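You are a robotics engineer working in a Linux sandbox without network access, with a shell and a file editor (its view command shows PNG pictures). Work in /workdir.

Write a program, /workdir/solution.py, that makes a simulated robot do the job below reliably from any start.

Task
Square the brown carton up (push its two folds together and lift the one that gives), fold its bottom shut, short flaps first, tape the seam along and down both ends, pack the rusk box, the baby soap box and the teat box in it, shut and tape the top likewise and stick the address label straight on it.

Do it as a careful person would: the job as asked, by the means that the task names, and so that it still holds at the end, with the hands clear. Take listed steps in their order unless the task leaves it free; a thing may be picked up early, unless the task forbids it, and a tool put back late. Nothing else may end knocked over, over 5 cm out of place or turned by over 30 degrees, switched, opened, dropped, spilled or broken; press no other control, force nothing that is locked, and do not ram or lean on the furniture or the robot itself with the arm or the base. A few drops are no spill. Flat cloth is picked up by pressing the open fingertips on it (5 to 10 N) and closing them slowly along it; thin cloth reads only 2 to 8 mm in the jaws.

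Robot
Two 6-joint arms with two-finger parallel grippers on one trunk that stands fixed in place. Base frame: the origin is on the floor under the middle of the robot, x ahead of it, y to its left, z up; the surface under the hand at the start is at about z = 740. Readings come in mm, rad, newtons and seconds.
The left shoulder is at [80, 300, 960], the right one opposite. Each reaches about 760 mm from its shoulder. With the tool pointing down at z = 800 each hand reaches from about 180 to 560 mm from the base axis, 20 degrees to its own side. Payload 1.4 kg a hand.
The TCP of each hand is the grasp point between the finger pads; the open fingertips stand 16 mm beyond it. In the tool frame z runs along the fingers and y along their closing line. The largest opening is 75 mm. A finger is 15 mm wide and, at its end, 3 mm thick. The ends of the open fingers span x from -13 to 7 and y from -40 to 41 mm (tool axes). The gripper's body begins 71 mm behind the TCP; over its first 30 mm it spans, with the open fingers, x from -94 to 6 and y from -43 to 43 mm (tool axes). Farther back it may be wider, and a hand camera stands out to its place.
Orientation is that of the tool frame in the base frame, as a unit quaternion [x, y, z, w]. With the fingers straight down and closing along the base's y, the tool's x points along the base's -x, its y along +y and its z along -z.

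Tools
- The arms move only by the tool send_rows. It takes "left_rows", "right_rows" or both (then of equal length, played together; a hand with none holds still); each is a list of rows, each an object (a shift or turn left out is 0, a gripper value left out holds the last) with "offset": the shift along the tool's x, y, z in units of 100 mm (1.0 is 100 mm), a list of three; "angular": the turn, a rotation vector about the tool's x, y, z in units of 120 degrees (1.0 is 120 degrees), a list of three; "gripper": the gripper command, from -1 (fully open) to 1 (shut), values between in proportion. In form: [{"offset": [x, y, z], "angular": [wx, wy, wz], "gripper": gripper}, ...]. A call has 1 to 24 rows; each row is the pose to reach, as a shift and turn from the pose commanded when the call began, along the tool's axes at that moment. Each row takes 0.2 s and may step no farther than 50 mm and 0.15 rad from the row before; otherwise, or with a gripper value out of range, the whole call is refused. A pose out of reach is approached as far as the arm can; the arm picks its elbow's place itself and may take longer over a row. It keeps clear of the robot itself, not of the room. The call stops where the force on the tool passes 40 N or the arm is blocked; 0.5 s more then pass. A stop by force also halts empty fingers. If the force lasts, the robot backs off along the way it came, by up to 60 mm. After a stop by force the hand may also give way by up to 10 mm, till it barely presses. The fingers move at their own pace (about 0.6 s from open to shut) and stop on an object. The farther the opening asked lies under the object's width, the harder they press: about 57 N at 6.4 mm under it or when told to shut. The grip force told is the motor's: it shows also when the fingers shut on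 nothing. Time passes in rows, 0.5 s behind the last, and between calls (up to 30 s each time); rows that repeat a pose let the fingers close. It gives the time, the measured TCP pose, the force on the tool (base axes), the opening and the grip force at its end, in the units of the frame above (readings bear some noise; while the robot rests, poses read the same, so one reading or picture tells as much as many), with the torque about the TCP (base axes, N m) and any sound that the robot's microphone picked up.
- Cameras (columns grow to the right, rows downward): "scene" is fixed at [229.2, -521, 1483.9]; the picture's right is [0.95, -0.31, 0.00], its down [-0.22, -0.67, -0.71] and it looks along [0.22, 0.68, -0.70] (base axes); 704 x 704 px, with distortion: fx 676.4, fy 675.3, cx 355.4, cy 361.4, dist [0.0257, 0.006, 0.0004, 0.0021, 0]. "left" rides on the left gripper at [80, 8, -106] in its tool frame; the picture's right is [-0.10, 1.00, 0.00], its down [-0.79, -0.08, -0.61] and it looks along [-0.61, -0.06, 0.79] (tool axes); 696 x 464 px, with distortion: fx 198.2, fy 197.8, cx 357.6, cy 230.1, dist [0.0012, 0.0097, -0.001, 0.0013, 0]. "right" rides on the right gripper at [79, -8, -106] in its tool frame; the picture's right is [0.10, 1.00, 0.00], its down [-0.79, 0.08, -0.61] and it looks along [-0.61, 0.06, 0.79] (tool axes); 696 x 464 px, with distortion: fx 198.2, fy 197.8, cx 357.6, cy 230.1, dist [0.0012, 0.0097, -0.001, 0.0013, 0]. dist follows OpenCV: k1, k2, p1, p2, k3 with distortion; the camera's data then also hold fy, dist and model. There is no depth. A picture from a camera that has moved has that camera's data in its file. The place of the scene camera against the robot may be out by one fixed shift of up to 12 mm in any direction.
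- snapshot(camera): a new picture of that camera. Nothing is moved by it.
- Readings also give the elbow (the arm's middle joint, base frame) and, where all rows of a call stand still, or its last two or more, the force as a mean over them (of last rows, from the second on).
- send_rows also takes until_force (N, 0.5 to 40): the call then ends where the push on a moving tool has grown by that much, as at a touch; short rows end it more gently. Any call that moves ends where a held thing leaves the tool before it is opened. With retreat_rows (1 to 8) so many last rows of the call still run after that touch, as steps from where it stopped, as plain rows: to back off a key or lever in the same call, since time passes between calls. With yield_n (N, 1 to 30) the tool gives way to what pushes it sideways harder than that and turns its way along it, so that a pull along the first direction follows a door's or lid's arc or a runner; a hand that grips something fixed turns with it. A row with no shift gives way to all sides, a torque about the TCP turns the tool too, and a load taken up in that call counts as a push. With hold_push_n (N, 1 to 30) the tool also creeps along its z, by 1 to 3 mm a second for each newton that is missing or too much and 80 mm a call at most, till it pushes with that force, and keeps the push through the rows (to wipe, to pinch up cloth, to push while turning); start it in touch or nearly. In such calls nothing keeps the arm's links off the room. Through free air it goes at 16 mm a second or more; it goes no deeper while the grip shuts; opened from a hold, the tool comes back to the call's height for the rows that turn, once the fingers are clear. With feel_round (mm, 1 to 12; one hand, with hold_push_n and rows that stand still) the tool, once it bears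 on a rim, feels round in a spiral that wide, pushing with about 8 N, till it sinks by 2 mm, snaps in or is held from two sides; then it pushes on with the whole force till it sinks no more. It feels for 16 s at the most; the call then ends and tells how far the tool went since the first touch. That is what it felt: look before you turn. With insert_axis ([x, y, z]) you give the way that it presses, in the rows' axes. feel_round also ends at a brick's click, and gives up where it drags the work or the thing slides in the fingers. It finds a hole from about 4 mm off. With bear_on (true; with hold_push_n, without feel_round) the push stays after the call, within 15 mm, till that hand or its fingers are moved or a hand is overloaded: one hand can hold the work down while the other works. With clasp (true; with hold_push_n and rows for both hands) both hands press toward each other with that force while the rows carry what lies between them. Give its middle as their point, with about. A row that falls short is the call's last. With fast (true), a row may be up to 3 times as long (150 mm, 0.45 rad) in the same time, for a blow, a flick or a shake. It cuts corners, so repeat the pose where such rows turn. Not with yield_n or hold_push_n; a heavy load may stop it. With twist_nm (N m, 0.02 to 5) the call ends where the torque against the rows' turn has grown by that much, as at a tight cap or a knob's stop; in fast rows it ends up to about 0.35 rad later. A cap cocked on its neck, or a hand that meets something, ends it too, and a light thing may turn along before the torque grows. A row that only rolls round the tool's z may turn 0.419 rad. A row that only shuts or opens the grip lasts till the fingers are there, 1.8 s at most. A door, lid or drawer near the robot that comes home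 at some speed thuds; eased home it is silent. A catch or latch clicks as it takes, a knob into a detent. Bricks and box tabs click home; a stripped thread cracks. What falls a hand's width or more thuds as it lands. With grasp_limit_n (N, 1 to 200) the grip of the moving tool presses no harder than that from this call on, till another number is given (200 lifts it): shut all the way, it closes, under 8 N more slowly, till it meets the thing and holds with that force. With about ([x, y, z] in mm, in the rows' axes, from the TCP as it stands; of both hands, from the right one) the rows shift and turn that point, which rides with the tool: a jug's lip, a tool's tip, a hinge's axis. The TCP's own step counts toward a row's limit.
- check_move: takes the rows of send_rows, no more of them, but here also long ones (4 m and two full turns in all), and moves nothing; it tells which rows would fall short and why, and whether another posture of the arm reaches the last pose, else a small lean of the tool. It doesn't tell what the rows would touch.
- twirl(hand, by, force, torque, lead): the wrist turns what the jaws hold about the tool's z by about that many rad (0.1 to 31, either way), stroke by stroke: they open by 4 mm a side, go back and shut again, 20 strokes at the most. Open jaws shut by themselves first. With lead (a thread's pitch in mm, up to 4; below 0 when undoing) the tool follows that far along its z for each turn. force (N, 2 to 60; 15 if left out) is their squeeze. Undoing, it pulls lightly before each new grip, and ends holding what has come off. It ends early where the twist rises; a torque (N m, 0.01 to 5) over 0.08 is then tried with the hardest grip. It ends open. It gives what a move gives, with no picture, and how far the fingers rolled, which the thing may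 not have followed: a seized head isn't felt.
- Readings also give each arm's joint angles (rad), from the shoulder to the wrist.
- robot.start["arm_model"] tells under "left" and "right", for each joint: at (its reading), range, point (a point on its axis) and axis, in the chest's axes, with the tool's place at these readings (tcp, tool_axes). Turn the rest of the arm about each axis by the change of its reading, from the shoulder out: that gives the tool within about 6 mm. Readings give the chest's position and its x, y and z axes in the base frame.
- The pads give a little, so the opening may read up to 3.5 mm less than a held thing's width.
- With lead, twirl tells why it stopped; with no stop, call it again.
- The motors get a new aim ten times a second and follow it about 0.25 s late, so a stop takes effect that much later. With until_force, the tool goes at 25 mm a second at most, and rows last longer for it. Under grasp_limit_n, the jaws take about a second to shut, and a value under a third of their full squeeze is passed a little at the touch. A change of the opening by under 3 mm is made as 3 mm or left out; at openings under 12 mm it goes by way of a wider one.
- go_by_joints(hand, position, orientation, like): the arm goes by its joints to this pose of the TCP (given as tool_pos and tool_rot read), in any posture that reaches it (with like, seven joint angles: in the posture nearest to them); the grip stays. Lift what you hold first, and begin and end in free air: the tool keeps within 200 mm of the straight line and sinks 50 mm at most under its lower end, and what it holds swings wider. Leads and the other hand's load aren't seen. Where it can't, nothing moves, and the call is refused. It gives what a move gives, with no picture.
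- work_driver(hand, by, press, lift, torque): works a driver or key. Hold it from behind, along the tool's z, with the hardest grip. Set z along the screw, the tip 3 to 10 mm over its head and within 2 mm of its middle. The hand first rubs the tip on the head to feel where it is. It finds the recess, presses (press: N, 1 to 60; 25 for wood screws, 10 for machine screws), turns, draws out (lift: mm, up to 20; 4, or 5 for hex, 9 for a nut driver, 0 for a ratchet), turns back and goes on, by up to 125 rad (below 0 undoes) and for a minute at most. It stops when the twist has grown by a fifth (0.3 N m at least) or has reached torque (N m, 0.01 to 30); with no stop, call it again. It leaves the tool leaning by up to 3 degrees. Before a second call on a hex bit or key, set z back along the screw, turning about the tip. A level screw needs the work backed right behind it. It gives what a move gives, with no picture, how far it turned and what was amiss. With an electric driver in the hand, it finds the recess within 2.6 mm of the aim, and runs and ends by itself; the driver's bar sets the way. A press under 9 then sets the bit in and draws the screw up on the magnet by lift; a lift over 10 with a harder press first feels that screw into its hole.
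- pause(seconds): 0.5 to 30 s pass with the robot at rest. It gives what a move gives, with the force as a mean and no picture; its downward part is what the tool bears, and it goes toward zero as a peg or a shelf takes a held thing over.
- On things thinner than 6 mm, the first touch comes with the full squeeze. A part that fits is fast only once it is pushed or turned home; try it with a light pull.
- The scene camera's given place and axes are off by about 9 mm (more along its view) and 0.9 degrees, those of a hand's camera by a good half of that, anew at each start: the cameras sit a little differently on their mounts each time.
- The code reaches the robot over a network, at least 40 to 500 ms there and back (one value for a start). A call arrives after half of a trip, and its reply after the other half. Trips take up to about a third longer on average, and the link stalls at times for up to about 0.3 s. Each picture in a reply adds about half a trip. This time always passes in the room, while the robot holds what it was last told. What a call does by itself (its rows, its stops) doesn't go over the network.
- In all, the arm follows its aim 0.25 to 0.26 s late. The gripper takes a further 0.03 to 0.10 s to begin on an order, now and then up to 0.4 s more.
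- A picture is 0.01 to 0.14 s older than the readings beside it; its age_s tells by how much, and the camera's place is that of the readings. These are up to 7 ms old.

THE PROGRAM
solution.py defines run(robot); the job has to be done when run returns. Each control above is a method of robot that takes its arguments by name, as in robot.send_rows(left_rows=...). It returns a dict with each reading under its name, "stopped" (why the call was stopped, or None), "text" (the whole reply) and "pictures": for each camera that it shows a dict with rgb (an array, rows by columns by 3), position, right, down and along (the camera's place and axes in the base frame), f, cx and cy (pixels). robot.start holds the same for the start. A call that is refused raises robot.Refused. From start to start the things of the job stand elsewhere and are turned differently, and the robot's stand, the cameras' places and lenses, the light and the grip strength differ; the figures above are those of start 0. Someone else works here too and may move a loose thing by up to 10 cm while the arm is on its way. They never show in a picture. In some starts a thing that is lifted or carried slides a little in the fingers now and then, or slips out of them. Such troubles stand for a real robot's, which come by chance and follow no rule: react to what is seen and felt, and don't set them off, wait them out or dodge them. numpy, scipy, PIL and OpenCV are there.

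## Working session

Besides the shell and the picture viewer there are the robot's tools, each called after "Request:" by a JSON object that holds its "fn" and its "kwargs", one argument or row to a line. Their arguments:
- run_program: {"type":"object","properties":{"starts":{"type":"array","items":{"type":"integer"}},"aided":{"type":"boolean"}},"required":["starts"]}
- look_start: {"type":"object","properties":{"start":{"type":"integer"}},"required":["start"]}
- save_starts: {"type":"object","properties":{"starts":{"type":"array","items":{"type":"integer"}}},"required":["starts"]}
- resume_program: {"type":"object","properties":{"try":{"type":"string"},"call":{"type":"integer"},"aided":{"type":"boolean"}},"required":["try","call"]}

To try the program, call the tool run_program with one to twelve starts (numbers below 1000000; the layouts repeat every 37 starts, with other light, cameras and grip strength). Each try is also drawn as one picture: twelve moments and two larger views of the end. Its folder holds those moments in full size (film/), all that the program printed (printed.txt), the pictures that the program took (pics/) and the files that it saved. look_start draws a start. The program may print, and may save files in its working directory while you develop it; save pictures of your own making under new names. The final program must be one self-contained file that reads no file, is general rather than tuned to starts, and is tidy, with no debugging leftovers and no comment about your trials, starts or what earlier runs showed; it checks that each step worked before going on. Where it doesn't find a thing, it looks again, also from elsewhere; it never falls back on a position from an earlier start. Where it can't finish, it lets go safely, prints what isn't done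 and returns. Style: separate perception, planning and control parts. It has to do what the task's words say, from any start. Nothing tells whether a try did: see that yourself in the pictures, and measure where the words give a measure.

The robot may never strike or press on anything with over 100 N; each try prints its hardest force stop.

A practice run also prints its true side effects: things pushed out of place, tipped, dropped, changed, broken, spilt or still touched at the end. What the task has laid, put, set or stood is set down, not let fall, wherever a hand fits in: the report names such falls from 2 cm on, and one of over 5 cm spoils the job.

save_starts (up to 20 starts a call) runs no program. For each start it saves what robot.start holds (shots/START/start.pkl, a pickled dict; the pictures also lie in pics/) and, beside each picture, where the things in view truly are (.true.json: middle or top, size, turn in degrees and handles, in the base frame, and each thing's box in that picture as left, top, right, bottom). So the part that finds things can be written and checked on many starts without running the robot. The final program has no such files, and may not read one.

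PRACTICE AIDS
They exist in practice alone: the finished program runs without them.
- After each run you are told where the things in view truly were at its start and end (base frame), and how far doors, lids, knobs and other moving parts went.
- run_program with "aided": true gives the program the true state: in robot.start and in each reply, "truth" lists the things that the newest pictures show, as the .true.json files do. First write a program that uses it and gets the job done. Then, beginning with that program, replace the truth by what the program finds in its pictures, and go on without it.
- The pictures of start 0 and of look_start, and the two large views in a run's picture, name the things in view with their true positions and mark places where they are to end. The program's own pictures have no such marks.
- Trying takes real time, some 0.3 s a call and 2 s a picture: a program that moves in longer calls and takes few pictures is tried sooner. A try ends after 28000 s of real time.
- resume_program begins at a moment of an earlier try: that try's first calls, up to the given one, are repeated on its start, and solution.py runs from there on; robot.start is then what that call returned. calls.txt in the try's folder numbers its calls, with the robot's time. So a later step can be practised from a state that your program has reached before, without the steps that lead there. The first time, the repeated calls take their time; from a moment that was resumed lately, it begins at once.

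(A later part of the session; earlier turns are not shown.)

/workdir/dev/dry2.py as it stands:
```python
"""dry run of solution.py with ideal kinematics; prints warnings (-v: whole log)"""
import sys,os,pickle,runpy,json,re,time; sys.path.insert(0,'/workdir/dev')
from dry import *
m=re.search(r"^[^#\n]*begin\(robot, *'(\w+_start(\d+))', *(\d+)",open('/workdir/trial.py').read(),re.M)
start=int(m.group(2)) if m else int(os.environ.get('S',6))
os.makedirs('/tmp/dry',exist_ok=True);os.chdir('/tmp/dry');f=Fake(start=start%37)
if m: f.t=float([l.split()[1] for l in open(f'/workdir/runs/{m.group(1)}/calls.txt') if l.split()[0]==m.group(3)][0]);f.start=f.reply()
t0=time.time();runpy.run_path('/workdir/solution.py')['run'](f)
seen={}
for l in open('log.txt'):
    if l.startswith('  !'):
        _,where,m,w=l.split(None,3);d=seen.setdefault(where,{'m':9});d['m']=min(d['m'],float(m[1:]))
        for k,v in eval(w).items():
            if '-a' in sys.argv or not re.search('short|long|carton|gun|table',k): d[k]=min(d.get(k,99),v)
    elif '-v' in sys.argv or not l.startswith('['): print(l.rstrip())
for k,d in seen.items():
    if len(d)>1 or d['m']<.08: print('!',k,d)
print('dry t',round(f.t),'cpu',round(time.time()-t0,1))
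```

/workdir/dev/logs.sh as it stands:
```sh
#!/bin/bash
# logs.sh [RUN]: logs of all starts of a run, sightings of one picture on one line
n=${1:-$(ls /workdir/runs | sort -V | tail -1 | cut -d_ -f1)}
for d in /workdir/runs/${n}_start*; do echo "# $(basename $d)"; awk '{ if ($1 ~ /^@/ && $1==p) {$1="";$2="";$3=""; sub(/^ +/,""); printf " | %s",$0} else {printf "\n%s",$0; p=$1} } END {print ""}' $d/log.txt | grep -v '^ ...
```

Request:
{"fn": "run_program", "kwargs": {
  "starts": [3,10,11,20,25],
  "aided": true
}}

```text
start 3: the program ran to its end; ended at 632 s after 315 calls; force stops 0; side effects: carton left top is still touched; picture: runs/086_start3/film.png
truly, at the start (base frame, mm): brown carton middle [430.0, -79.0, 742.0], turned -91.0 degrees; rusk box middle [347.0, 172.0, 760.0], turned -90.0 degrees; brown carton inside top [385.0, -78.0, 818.0], turned -91.0 degrees; baby soap box middle [446.0, 173.0, 756.0], turned -89.0 degrees; teat box middle [410.0, 361.0, 760.0], turned 100.0 degrees; address label middle [570.0, 190.0, 815.0], turned -90.0 degrees; brown carton left bottom flap middle [346.0, -42.0, 748.0], turned to 0.0 degrees (shut 90.0, open 0.0); brown carton front bottom flap middle [341.0, -78.0, 742.0], turned to 0.0 degrees (shut 90.0, open 0.0); brown carton left wall middle [430.0, -44.0, 748.0], turned to 2.0 degrees (shut 90.0, open 0.0); brown carton back bottom flap middle [339.0, -227.0, 751.0], turned to 0.0 degrees (shut 90.0, open 0.0); label feeder middle [596.0, 190.0, 777.0], turned -90.0 degrees; brown carton right bottom flap middle [342.0, -263.0, 744.0], turned to -0.0 degrees (shut 90.0, open 0.0); brown carton back wall middle [427.0, -229.0, 751.0], turned to 178.0 degrees (shut 90.0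, open 0.0); brown carton left top flap middle [515.0, -45.0, 748.0], turned to 0.0 degrees (shut 90.0, open 0.0); brown carton right wall middle [427.0, -264.0, 744.0], turned to 2.0 degrees (shut 90.0, open 0.0); brown carton front top flap middle [519.0, -80.0, 742.0], turned to 0.0 degrees (shut 90.0, open 0.0)
truly, at the end (base frame, mm): brown carton middle [407.0, -120.0, 792.0], turned 137.0 degrees; rusk box middle [441.0, -108.0, 767.0], turned -43.0 degrees; baby soap box middle [487.0, -53.0, 763.0], turned -44.0 degrees; teat box middle [453.0, -100.0, 807.0], turned 134.0 degrees; address label middle [570.0, 190.0, 815.0], turned -90.0 degrees; brown carton left top flap middle [540.0, -140.0, 878.0], turned to -1.7 degrees (shut 90.0, open 0.0); brown carton left wall middle [539.0, -139.0, 793.0], turned to 88.5 degrees (shut 90.0, open 0.0); brown carton front top flap middle [406.0, -121.0, 881.0], turned to -1.4 degrees (shut 90.0, open 0.0); brown carton back top flap middle [508.0, -6.0, 882.0], turned to 0.5 degrees (shut 90.0, open 0.0); brown carton left bottom flap middle [511.0, -113.0, 746.0], turned to 89.8 degrees (shut 90.0, open 0.0); brown carton back wall middle [509.0, -5.0, 793.0], turned to 91.5 degrees (shut 90.0, open 0.0); brown carton right top flap middle [376.0, 13.0, 878.0], turned to 1.3 degrees (shut 90.0, open 0.0); brown carton front bottom flap middle [433.0, -92.0, 742.0], turned to 90.1 degrees (shut 90.0, open 0.0); brown carton back bottom flap middle [483.0, -33.0, 742.0], turned to 90.1 degrees (shut 90.0, open 0.0); brown carton right bottom flap middle [405.0, -12.0, 746.0], turned to 89.8 degrees (shut 90.0, open 0.0); brown carton right wall middle [376.0, 14.0, 793.0], turned to 88.5 degrees (shut 90.0, open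 0.0)
truly, parts that move: brown carton left bottom flap turns from 90 (shut) to 0 (open) degrees: 0 at the start, -9 to 156.9 on the way, 89.8 at the end; brown carton front bottom flap turns from 90 (shut) to 0 (open) degrees: 0 at the start, -1.1 to 90.3 on the way, 90.1 at the end; brown carton left wall turns from 90 (shut) to 0 (open) degrees: 2 at the start, 2 to 135 on the way, 88.5 at the end; brown carton back bottom flap turns from 90 (shut) to 0 (open) degrees: 0 at the start, -0.6 to 90.3 on the way, 90.1 at the end; brown carton right bottom flap turns from 90 (shut) to 0 (open) degrees: -0 at the start, -0 to 98.9 on the way, 89.8 at the end; brown carton back wall turns from 90 (shut) to 0 (open) degrees: 178 at the start, 45 to 178 on the way, 91.5 at the end; brown carton left top flap turns from 90 (shut) to 0 (open) degrees: 0 at the start, -1.7 to 0.4 on the way, -1.7 at the end; brown carton right wall turns from 90 (shut) to 0 (open) degrees: 2 at the start, 2 to 135 on the way, 88.5 at the end

start 10: the program ran to its end; ended at 349 s after 168 calls; force stops 0; side effects: carton back bottom is still touched; carton front bottom is still touched; picture: runs/086_start10/film.png
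truly, at the start (base frame, mm): brown carton middle [481.0, -77.0, 742.0], turned -88.0 degrees; rusk box middle [391.0, 176.0, 760.0], turned -92.0 degrees; brown carton inside top [437.0, -78.0, 818.0], turned -88.0 degrees; baby soap box middle [491.0, 170.0, 756.0], turned -90.0 degrees; teat box middle [443.0, 323.0, 760.0], turned 154.0 degrees; address label middle [620.0, 190.0, 815.0], turned -90.0 degrees; brown carton left bottom flap middle [395.0, -44.0, 748.0], turned to 0.0 degrees (shut 90.0, open 0.0); brown carton front bottom flap middle [393.0, -80.0, 742.0], turned to 0.0 degrees (shut 90.0, open 0.0); cooktop dial middle [70.0, 609.0, 887.0], turned to 210.0 degrees (shut 210.0, open 0.0); brown carton back bottom flap middle [398.0, -229.0, 751.0], turned to 0.0 degrees (shut 90.0, open 0.0); brown carton left wall middle [480.0, -41.0, 748.0], turned to 2.0 degrees (shut 90.0, open 0.0); brown carton right bottom flap middle [403.0, -264.0, 744.0], turned to -0.0 degrees (shut 90.0, open 0.0); brown carton back wall middle [486.0, -226.0, 751.0], turned to 178.0 degrees (shut 90.0, open 0.0); brown carton right wall middle [488.0, -262.0, 744.0], turned to 2.0 degrees (shut 90.0, open 0.0); brown carton left top flap middle [565.0, -38.0, 748.0], turned to 0.0 degrees (shut 90.0, open 0.0); brown carton front top flap middle [570.0, -73.0, 742.0], turned to 0.0 degrees (shut 90.0, open 0.0)
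truly, at the end (base frame, mm): brown carton middle [389.0, -99.0, 866.0], turned -44.0 degrees; rusk box middle [391.0, 176.0, 760.0], turned -92.0 degrees; brown carton inside top [443.0, -44.0, 911.0], turned -44.0 degrees; baby soap box middle [491.0, 170.0, 756.0], turned -90.0 degrees; teat box middle [443.0, 323.0, 760.0], turned 154.0 degrees; address label middle [620.0, 190.0, 815.0], turned -90.0 degrees; brown carton left bottom flap middle [391.0, 6.0, 913.0], turned to 89.6 degrees (shut 90.0, open 0.0); brown carton front bottom flap middle [416.0, -72.0, 918.0], turned to 88.1 degrees (shut 90.0, open 0.0); brown carton left wall middle [364.0, 33.0, 866.0], turned to 88.9 degrees (shut 90.0, open 0.0); blue tape gun middle [391.0, -427.0, 769.0], turned -95.0 degrees; brown carton back bottom flap middle [472.0, -18.0, 918.0], turned to 88.9 degrees (shut 90.0, open 0.0); brown carton back wall middle [498.0, 9.0, 866.0], turned to 91.1 degrees (shut 90.0, open 0.0); brown carton right bottom flap middle [497.0, -96.0, 913.0], turned to 89.6 degrees (shut 90.0, open 0.0); brown carton left top flap middle [364.0, 33.0, 782.0], turned to 0.0 degrees (shut 90.0, open 0.0); brown carton front top flap middle [389.0, -99.0, 778.0], turned to -0.1 degrees (shut 90.0, open 0.0); brown carton right wall middle [524.0, -123.0, 866.0], turned to 88.9 degrees (shut 90.0, open 0.0)
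truly, parts that move: brown carton left bottom flap turns from 90 (shut) to 0 (open) degrees: 0 at the start, -9.2 to 160.6 on the way, 89.6 at the end; brown carton front bottom flap turns from 90 (shut) to 0 (open) degrees: 0 at the start, -1.7 to 90.3 on the way, 88.1 at the end; cooktop dial turns from 210 (shut) to 0 (open) degrees: 210 at the start, 210 to 210 on the way, 210 at the end; brown carton back bottom flap turns from 90 (shut) to 0 (open) degrees: 0 at the start, -0.8 to 90.3 on the way, 88.9 at the end; brown carton left wall turns from 90 (shut) to 0 (open) degrees: 2 at the start, 2 to 135 on the way, 88.9 at the end; brown carton right bottom flap turns from 90 (shut) to 0 (open) degrees: -0 at the start, -0 to 95.8 on the way, 89.6 at the end; brown carton back wall turns from 90 (shut) to 0 (open) degrees: 178 at the start, 45 to 178 on the way, 91.1 at the end; brown carton right wall turns from 90 (shut) to 0 (open) degrees: 2 at the start, 2 to 135 on the way, 88.9 at the end

start 11: the program ran to its end; ended at 402 s after 191 calls; force stops 0; side effects: carton is still touched; carton left is still touched; carton back top is still touched; carton right top is still touched; tape gun is still touched; picture: runs/086_start11/film.png
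truly, at the start (base frame, mm): brown carton middle [486.0, -45.0, 742.0], turned -90.0 degrees; rusk box middle [396.0, 170.0, 760.0], turned -90.0 degrees; brown carton inside top [441.0, -45.0, 818.0], turned -90.0 degrees; baby soap box middle [491.0, 170.0, 756.0], turned -90.0 degrees; teat box middle [442.0, 297.0, 760.0], turned -95.0 degrees; address label middle [620.0, 190.0, 815.0], turned -90.0 degrees; brown carton left bottom flap middle [401.0, -10.0, 748.0], turned to 0.0 degrees (shut 90.0, open 0.0); brown carton front bottom flap middle [397.0, -45.0, 742.0], turned to 0.0 degrees (shut 90.0, open 0.0); brown carton back bottom flap middle [397.0, -195.0, 751.0], turned to 0.0 degrees (shut 90.0, open 0.0); brown carton left wall middle [486.0, -10.0, 748.0], turned to 2.0 degrees (shut 90.0, open 0.0); brown carton right bottom flap middle [401.0, -230.0, 744.0], turned to -0.0 degrees (shut 90.0, open 0.0); brown carton back wall middle [486.0, -195.0, 751.0], turned to 178.0 degrees (shut 90.0, open 0.0); brown carton right wall middle [486.0, -230.0, 744.0], turned to 2.0 degrees (shut 90.0, open 0.0); brown carton left top flap middle [571.0, -10.0, 748.0], turned to 0.0 degrees (shut 90.0, open 0.0); brown carton front top flap middle [575.0, -45.0, 742.0], turned to 0.0 degrees (shut 90.0, open 0.0); label feeder middle [646.0, 190.0, 777.0], turned -90.0 degrees
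truly, at the end (base frame, mm): brown carton middle [247.0, 15.0, 906.0], turned -26.0 degrees; rusk box middle [395.0, 187.0, 760.0], turned -97.0 degrees; brown carton inside top [260.0, 96.0, 940.0], turned -26.0 degrees; baby soap box middle [491.0, 170.0, 756.0], turned -90.0 degrees; address label middle [620.0, 190.0, 815.0], turned -90.0 degrees; blue tape gun middle [305.0, 75.0, 1071.0], turned -41.0 degrees; brown carton right top flap middle [403.0, 21.0, 896.0], turned to 3.7 degrees (shut 90.0, open 0.0); brown carton right bottom flap middle [309.0, 70.0, 983.0], turned to 88.6 degrees (shut 90.0, open 0.0); brown carton right wall middle [362.0, 45.0, 967.0], turned to 92.5 degrees (shut 90.0, open 0.0); brown carton back bottom flap middle [261.0, 153.0, 963.0], turned to 43.2 degrees (shut 90.0, open 0.0); brown carton front bottom flap middle [219.0, 60.0, 970.0], turned to 41.9 degrees (shut 90.0, open 0.0); brown carton back wall middle [312.0, 154.0, 898.0], turned to 87.5 degrees (shut 90.0, open 0.0); brown carton front top flap middle [292.0, -10.0, 833.0], turned to 0.2 degrees (shut 90.0, open 0.0); brown carton left bottom flap middle [202.0, 126.0, 898.0], turned to 88.8 degrees (shut 90.0, open 0.0); brown carton left top flap middle [241.0, 101.0, 768.0], turned to 0.1 degrees (shut 90.0, open 0.0); brown carton left wall middle [198.0, 125.0, 837.0], turned to 92.5 degrees (shut 90.0, open 0.0)
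truly, parts that move: brown carton left bottom flap turns from 90 (shut) to 0 (open) degrees: 0 at the start, -9 to 159.9 on the way, 88.8 at the end; brown carton front bottom flap turns from 90 (shut) to 0 (open) degrees: 0 at the start, -1.4 to 90.3 on the way, 41.9 at the end; brown carton back bottom flap turns from 90 (shut) to 0 (open) degrees: 0 at the start, -0.9 to 90.3 on the way, 43.2 at the end; brown carton left wall turns from 90 (shut) to 0 (open) degrees: 2 at the start, 2 to 135 on the way, 92.5 at the end; brown carton right bottom flap turns from 90 (shut) to 0 (open) degrees: -0 at the start, -0 to 91.2 on the way, 88.6 at the end; brown carton back wall turns from 90 (shut) to 0 (open) degrees: 178 at the start, 45 to 178 on the way, 87.5 at the end; brown carton right wall turns from 90 (shut) to 0 (open) degrees: 2 at the start, 2 to 135 on the way, 92.5 at the end; brown carton left top flap turns from 90 (shut) to 0 (open) degrees: 0 at the start, 0 to 0.1 on the way, 0.1 at the end

start 20: the program ran to its end; ended at 99 s after 38 calls; force stops 0; side effects: none; picture: runs/086_start20/film.png
truly, at the start (base frame, mm): brown carton middle [486.0, -45.0, 742.0], turned -90.0 degrees; rusk box middle [396.0, 170.0, 760.0], turned -90.0 degrees; brown carton inside top [441.0, -45.0, 818.0], turned -90.0 degrees; baby soap box middle [491.0, 170.0, 756.0], turned -90.0 degrees; teat box middle [499.0, 350.0, 760.0], turned 35.0 degrees; address label middle [620.0, 190.0, 815.0], turned -90.0 degrees; brown carton left bottom flap middle [401.0, -10.0, 748.0], turned to 0.0 degrees (shut 90.0, open 0.0); brown carton front bottom flap middle [397.0, -45.0, 742.0], turned to 0.0 degrees (shut 90.0, open 0.0);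 brown carton back bottom flap middle [397.0, -195.0, 751.0], turned to 0.0 degrees (shut 90.0, open 0.0); brown carton left wall middle [486.0, -10.0, 748.0], turned to 2.0 degrees (shut 90.0, open 0.0); brown carton right bottom flap middle [401.0, -230.0, 744.0], turned to -0.0 degrees (shut 90.0, open 0.0); label feeder middle [646.0, 190.0, 777.0], turned -90.0 degrees; brown carton back wall middle [486.0, -195.0, 751.0], turned to 178.0 degrees (shut 90.0, open 0.0); brown carton left top flap middle [571.0, -10.0, 748.0], turned to 0.0 degrees (shut 90.0, open 0.0); brown carton right wall middle [486.0, -230.0, 744.0], turned to 2.0 degrees (shut 90.0, open 0.0); brown carton front top flap middle [575.0, -45.0, 742.0], turned to 0.0 degrees (shut 90.0, open 0.0)
truly, at the end (base frame, mm): rusk box middle [396.0, 170.0, 760.0], turned -90.0 degrees; brown carton inside top [441.0, -45.0, 818.0], turned -90.0 degrees; baby soap box middle [491.0, 170.0, 756.0], turned -90.0 degrees; teat box middle [499.0, 350.0, 760.0], turned 35.0 degrees; address label middle [620.0, 190.0, 815.0], turned -90.0 degrees; brown carton right bottom flap middle [401.0, -230.0, 744.0], turned to -0.0 degrees (shut 90.0, open 0.0); label feeder middle [646.0, 190.0, 777.0], turned -90.0 degrees; blue tape gun middle [504.0, -490.0, 769.0], turned 17.0 degrees; brown carton back bottom flap middle [397.0, -195.0, 751.0], turned to 0.0 degrees (shut 90.0, open 0.0); brown carton right wall middle [486.0, -230.0, 744.0], turned to 2.0 degrees (shut 90.0, open 0.0); brown carton left top flap middle [571.0, -10.0, 748.0], turned to 0.0 degrees (shut 90.0, open 0.0); brown carton left wall middle [486.0, -10.0, 748.0], turned to 2.0 degrees (shut 90.0, open 0.0); brown carton back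 wall middle [486.0, -195.0, 751.0], turned to 178.0 degrees (shut 90.0, open 0.0); brown carton front top flap middle [575.0, -45.0, 742.0], turned to 0.0 degrees (shut 90.0, open 0.0); brown carton left bottom flap middle [401.0, -10.0, 748.0], turned to 0.0 degrees (shut 90.0, open 0.0); brown carton front bottom flap middle [397.0, -45.0, 742.0], turned to 0.0 degrees (shut 90.0, open 0.0)
truly, parts that move: brown carton left bottom flap turns from 90 (shut) to 0 (open) degrees: 0 at the start, 0 to 0 on the way, 0 at the end; brown carton front bottom flap turns from 90 (shut) to 0 (open) degrees: 0 at the start, 0 to 0 on the way, 0 at the end; brown carton back bottom flap turns from 90 (shut) to 0 (open) degrees: 0 at the start, 0 to 0 on the way, 0 at the end; brown carton left wall turns from 90 (shut) to 0 (open) degrees: 2 at the start, 2 to 2 on the way, 2 at the end; brown carton right bottom flap turns from 90 (shut) to 0 (open) degrees: -0 at the start, -0 to -0 on the way, -0 at the end; brown carton back wall turns from 90 (shut) to 0 (open) degrees: 178 at the start, 178 to 178 on the way, 178 at the end; brown carton left top flap turns from 90 (shut) to 0 (open) degrees: 0 at the start, 0 to 0 on the way, 0 at the end; brown carton right wall turns from 90 (shut) to 0 (open) degrees: 2 at the start, 2 to 2 on the way, 2 at the end

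start 25: the program ran to its end; ended at 978 s after 471 calls; force stops 0; side effects: none; picture: runs/086_start25/film.png
truly, at the start (base frame, mm): brown carton middle [386.0, 5.0, 742.0], turned -90.0 degrees; rusk box middle [269.0, 226.0, 760.0], turned -96.0 degrees; brown carton inside top [341.0, 5.0, 818.0], turned -90.0 degrees; baby soap box middle [391.0, 220.0, 756.0], turned -90.0 degrees; teat box middle [370.0, 405.0, 760.0], turned -102.0 degrees; address label middle [520.0, 240.0, 815.0], turned -90.0 degrees; brown carton front bottom flap middle [297.0, 5.0, 742.0], turned to 0.0 degrees (shut 90.0, open 0.0); brown carton left bottom flap middle [301.0, 40.0, 748.0], turned to 0.0 degrees (shut 90.0, open 0.0); brown carton back bottom flap middle [297.0, -145.0, 751.0], turned to 0.0 degrees (shut 90.0, open 0.0); brown carton left wall middle [386.0, 40.0, 748.0], turned to 2.0 degrees (shut 90.0, open 0.0); brown carton right bottom flap middle [301.0, -180.0, 744.0], turned to -0.0 degrees (shut 90.0, open 0.0); brown carton back wall middle [386.0, -145.0, 751.0], turned to 178.0 degrees (shut 90.0, open 0.0); brown carton right wall middle [386.0, -180.0, 744.0], turned to 2.0 degrees (shut 90.0, open 0.0); brown carton left top flap middle [471.0, 40.0, 748.0], turned to 0.0 degrees (shut 90.0, open 0.0); brown carton front top flap middle [475.0, 5.0, 742.0], turned to 0.0 degrees (shut 90.0, open 0.0); brown carton back top flap middle [475.0, -145.0, 751.0], turned to 0.0 degrees (shut 90.0, open 0.0)
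truly, at the end (base frame, mm): brown carton middle [419.0, -131.0, 792.0], turned 136.0 degrees; address label middle [452.0, -98.0, 845.0], turned -134.0 degrees; blue tape gun middle [392.0, -439.0, 769.0], turned 18.0 degrees; brown carton front top flap middle [445.0, -104.0, 843.0], turned to 90.2 degrees (shut 90.0, open 0.0); label feeder middle [546.0, 240.0, 777.0], turned -90.0 degrees; brown carton left top flap middle [523.0, -126.0, 839.0], turned to 89.9 degrees (shut 90.0, open 0.0); brown carton left wall middle [551.0, -152.0, 792.0], turned to 88.3 degrees (shut 90.0, open 0.0); brown carton front bottom flap middle [445.0, -104.0, 742.0], turned to 90.0 degrees (shut 90.0, open 0.0); brown carton back top flap middle [496.0, -45.0, 843.0], turned to 90.2 degrees (shut 90.0, open 0.0); brown carton right top flap middle [418.0, -23.0, 839.0], turned to 89.9 degrees (shut 90.0, open 0.0); brown carton right wall middle [390.0, 3.0, 792.0], turned to 88.3 degrees (shut 90.0, open 0.0); brown carton back wall middle [522.0, -18.0, 792.0], turned to 91.7 degrees (shut 90.0, open 0.0)
truly, parts that move: brown carton front bottom flap turns from 90 (shut) to 0 (open) degrees: 0 at the start, -1.7 to 90.3 on the way, 90 at the end; brown carton left bottom flap turns from 90 (shut) to 0 (open) degrees: 0 at the start, -9.1 to 159.9 on the way, 89.7 at the end; brown carton back bottom flap turns from 90 (shut) to 0 (open) degrees: 0 at the start, -0.6 to 90.3 on the way, 90 at the end; brown carton left wall turns from 90 (shut) to 0 (open) degrees: 2 at the start, 2 to 135 on the way, 88.3 at the end; brown carton right bottom flap turns from 90 (shut) to 0 (open) degrees: -0 at the start, -0 to 90 on the way, 89.7 at the end; brown carton back wall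 turns from 90 (shut) to 0 (open) degrees: 178 at the start, 45 to 178 on the way, 91.7 at the end; brown carton right wall turns from 90 (shut) to 0 (open) degrees: 2 at the start, 2 to 135 on the way, 88.3 at the end; brown carton left top flap turns from 90 (shut) to 0 (open) degrees: 0 at the start, -0.9 to 92.7 on the way, 89.9 at the end
```

```bash
cd /workdir; dev/logs.sh 086 '^(FAIL|== tidy|.*NO)' | cut -c1-200
```

```text
# 086_start10
FAIL Trouble('stopped in row 7 (right hand): the held thing left the tool; the commanded pose is now the measured one') tape_end:1686 take_gun:1523 line:549 lines:546 play:526
# 086_start11
FAIL Trouble("the tape gun does not get over the carton's edge") tape_end:1687 tape_seam:1582 roll_over_edge:1568
# 086_start20
FAIL Trouble("out of the left arm's reach") survey:1044 views:979 travel:579 play:512 command:260
# 086_start25
== tidy_up: call 471 t 978
# 086_start3
FAIL Trouble('left hand out of reach, approached as far as the arm can: row 21 (row 21: the arm would meet the other arm; short by 25.0 mm and 0.105 rad') fold_end:1679 carry:1409 find:984 views:979 t
```

```bash
cd /workdir && wc src/* dev/*.py dev/*.sh trial.py 2>/dev/null; cat dev/build.sh; ls runs | tail -20
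```

```text
   134    453   3325 src/a_geometry.py
   149   1089   7186 src/b_arm.py
   179   1088   8358 src/c_room.py
   160    946   8627 src/d_control.py
   418   2904  23012 src/e_vision.py
   232   1505   9474 src/f_poses.py
   453   2581  23886 src/g_job.py
   184    800  11722 dev/bot.py
    17     70    871 dev/cq.py
    41    156   2640 dev/dry.py
    18     78   1125 dev/dry2.py
   166   1462  12025 dev/harness.py
    72    172   3512 dev/kin.py
    20     76   1313 dev/lab.py
    12     53    755 dev/lay.py
     8     37    596 dev/lib.py
    16     58    927 dev/mont.py
    46    142   3012 dev/see.py
    75    321   5414 dev/steps.py
    17     68    881 dev/sub.py
    13     36   1016 dev/top.py
    29     80   1752 dev/vis.py
    49    199   2910 dev/world.py
     4     36    220 dev/build.sh
     4     46    255 dev/last.sh
     4     75    430 dev/logs.sh
     2      3     43 trial.py
  2522  14534 135287 total
#!/bin/bash
# build.sh: src + harness + trial.py -> solution.py ; with args also a dry run
cd /workdir; for f in src/[a-h]_*.py dev/harness.py trial.py; do cat $f; echo; echo; done > solution.py
python3 dev/dry2.py "$@"
081_start33
082_start0
082_start11
082_start3
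082_start6
083_start3
084_start0
085_start10
085_start11
085_start16
085_start20
085_start3
085_start30
085_start4
085_start6
086_start10
086_start11
086_start20
086_start25
086_start3
```

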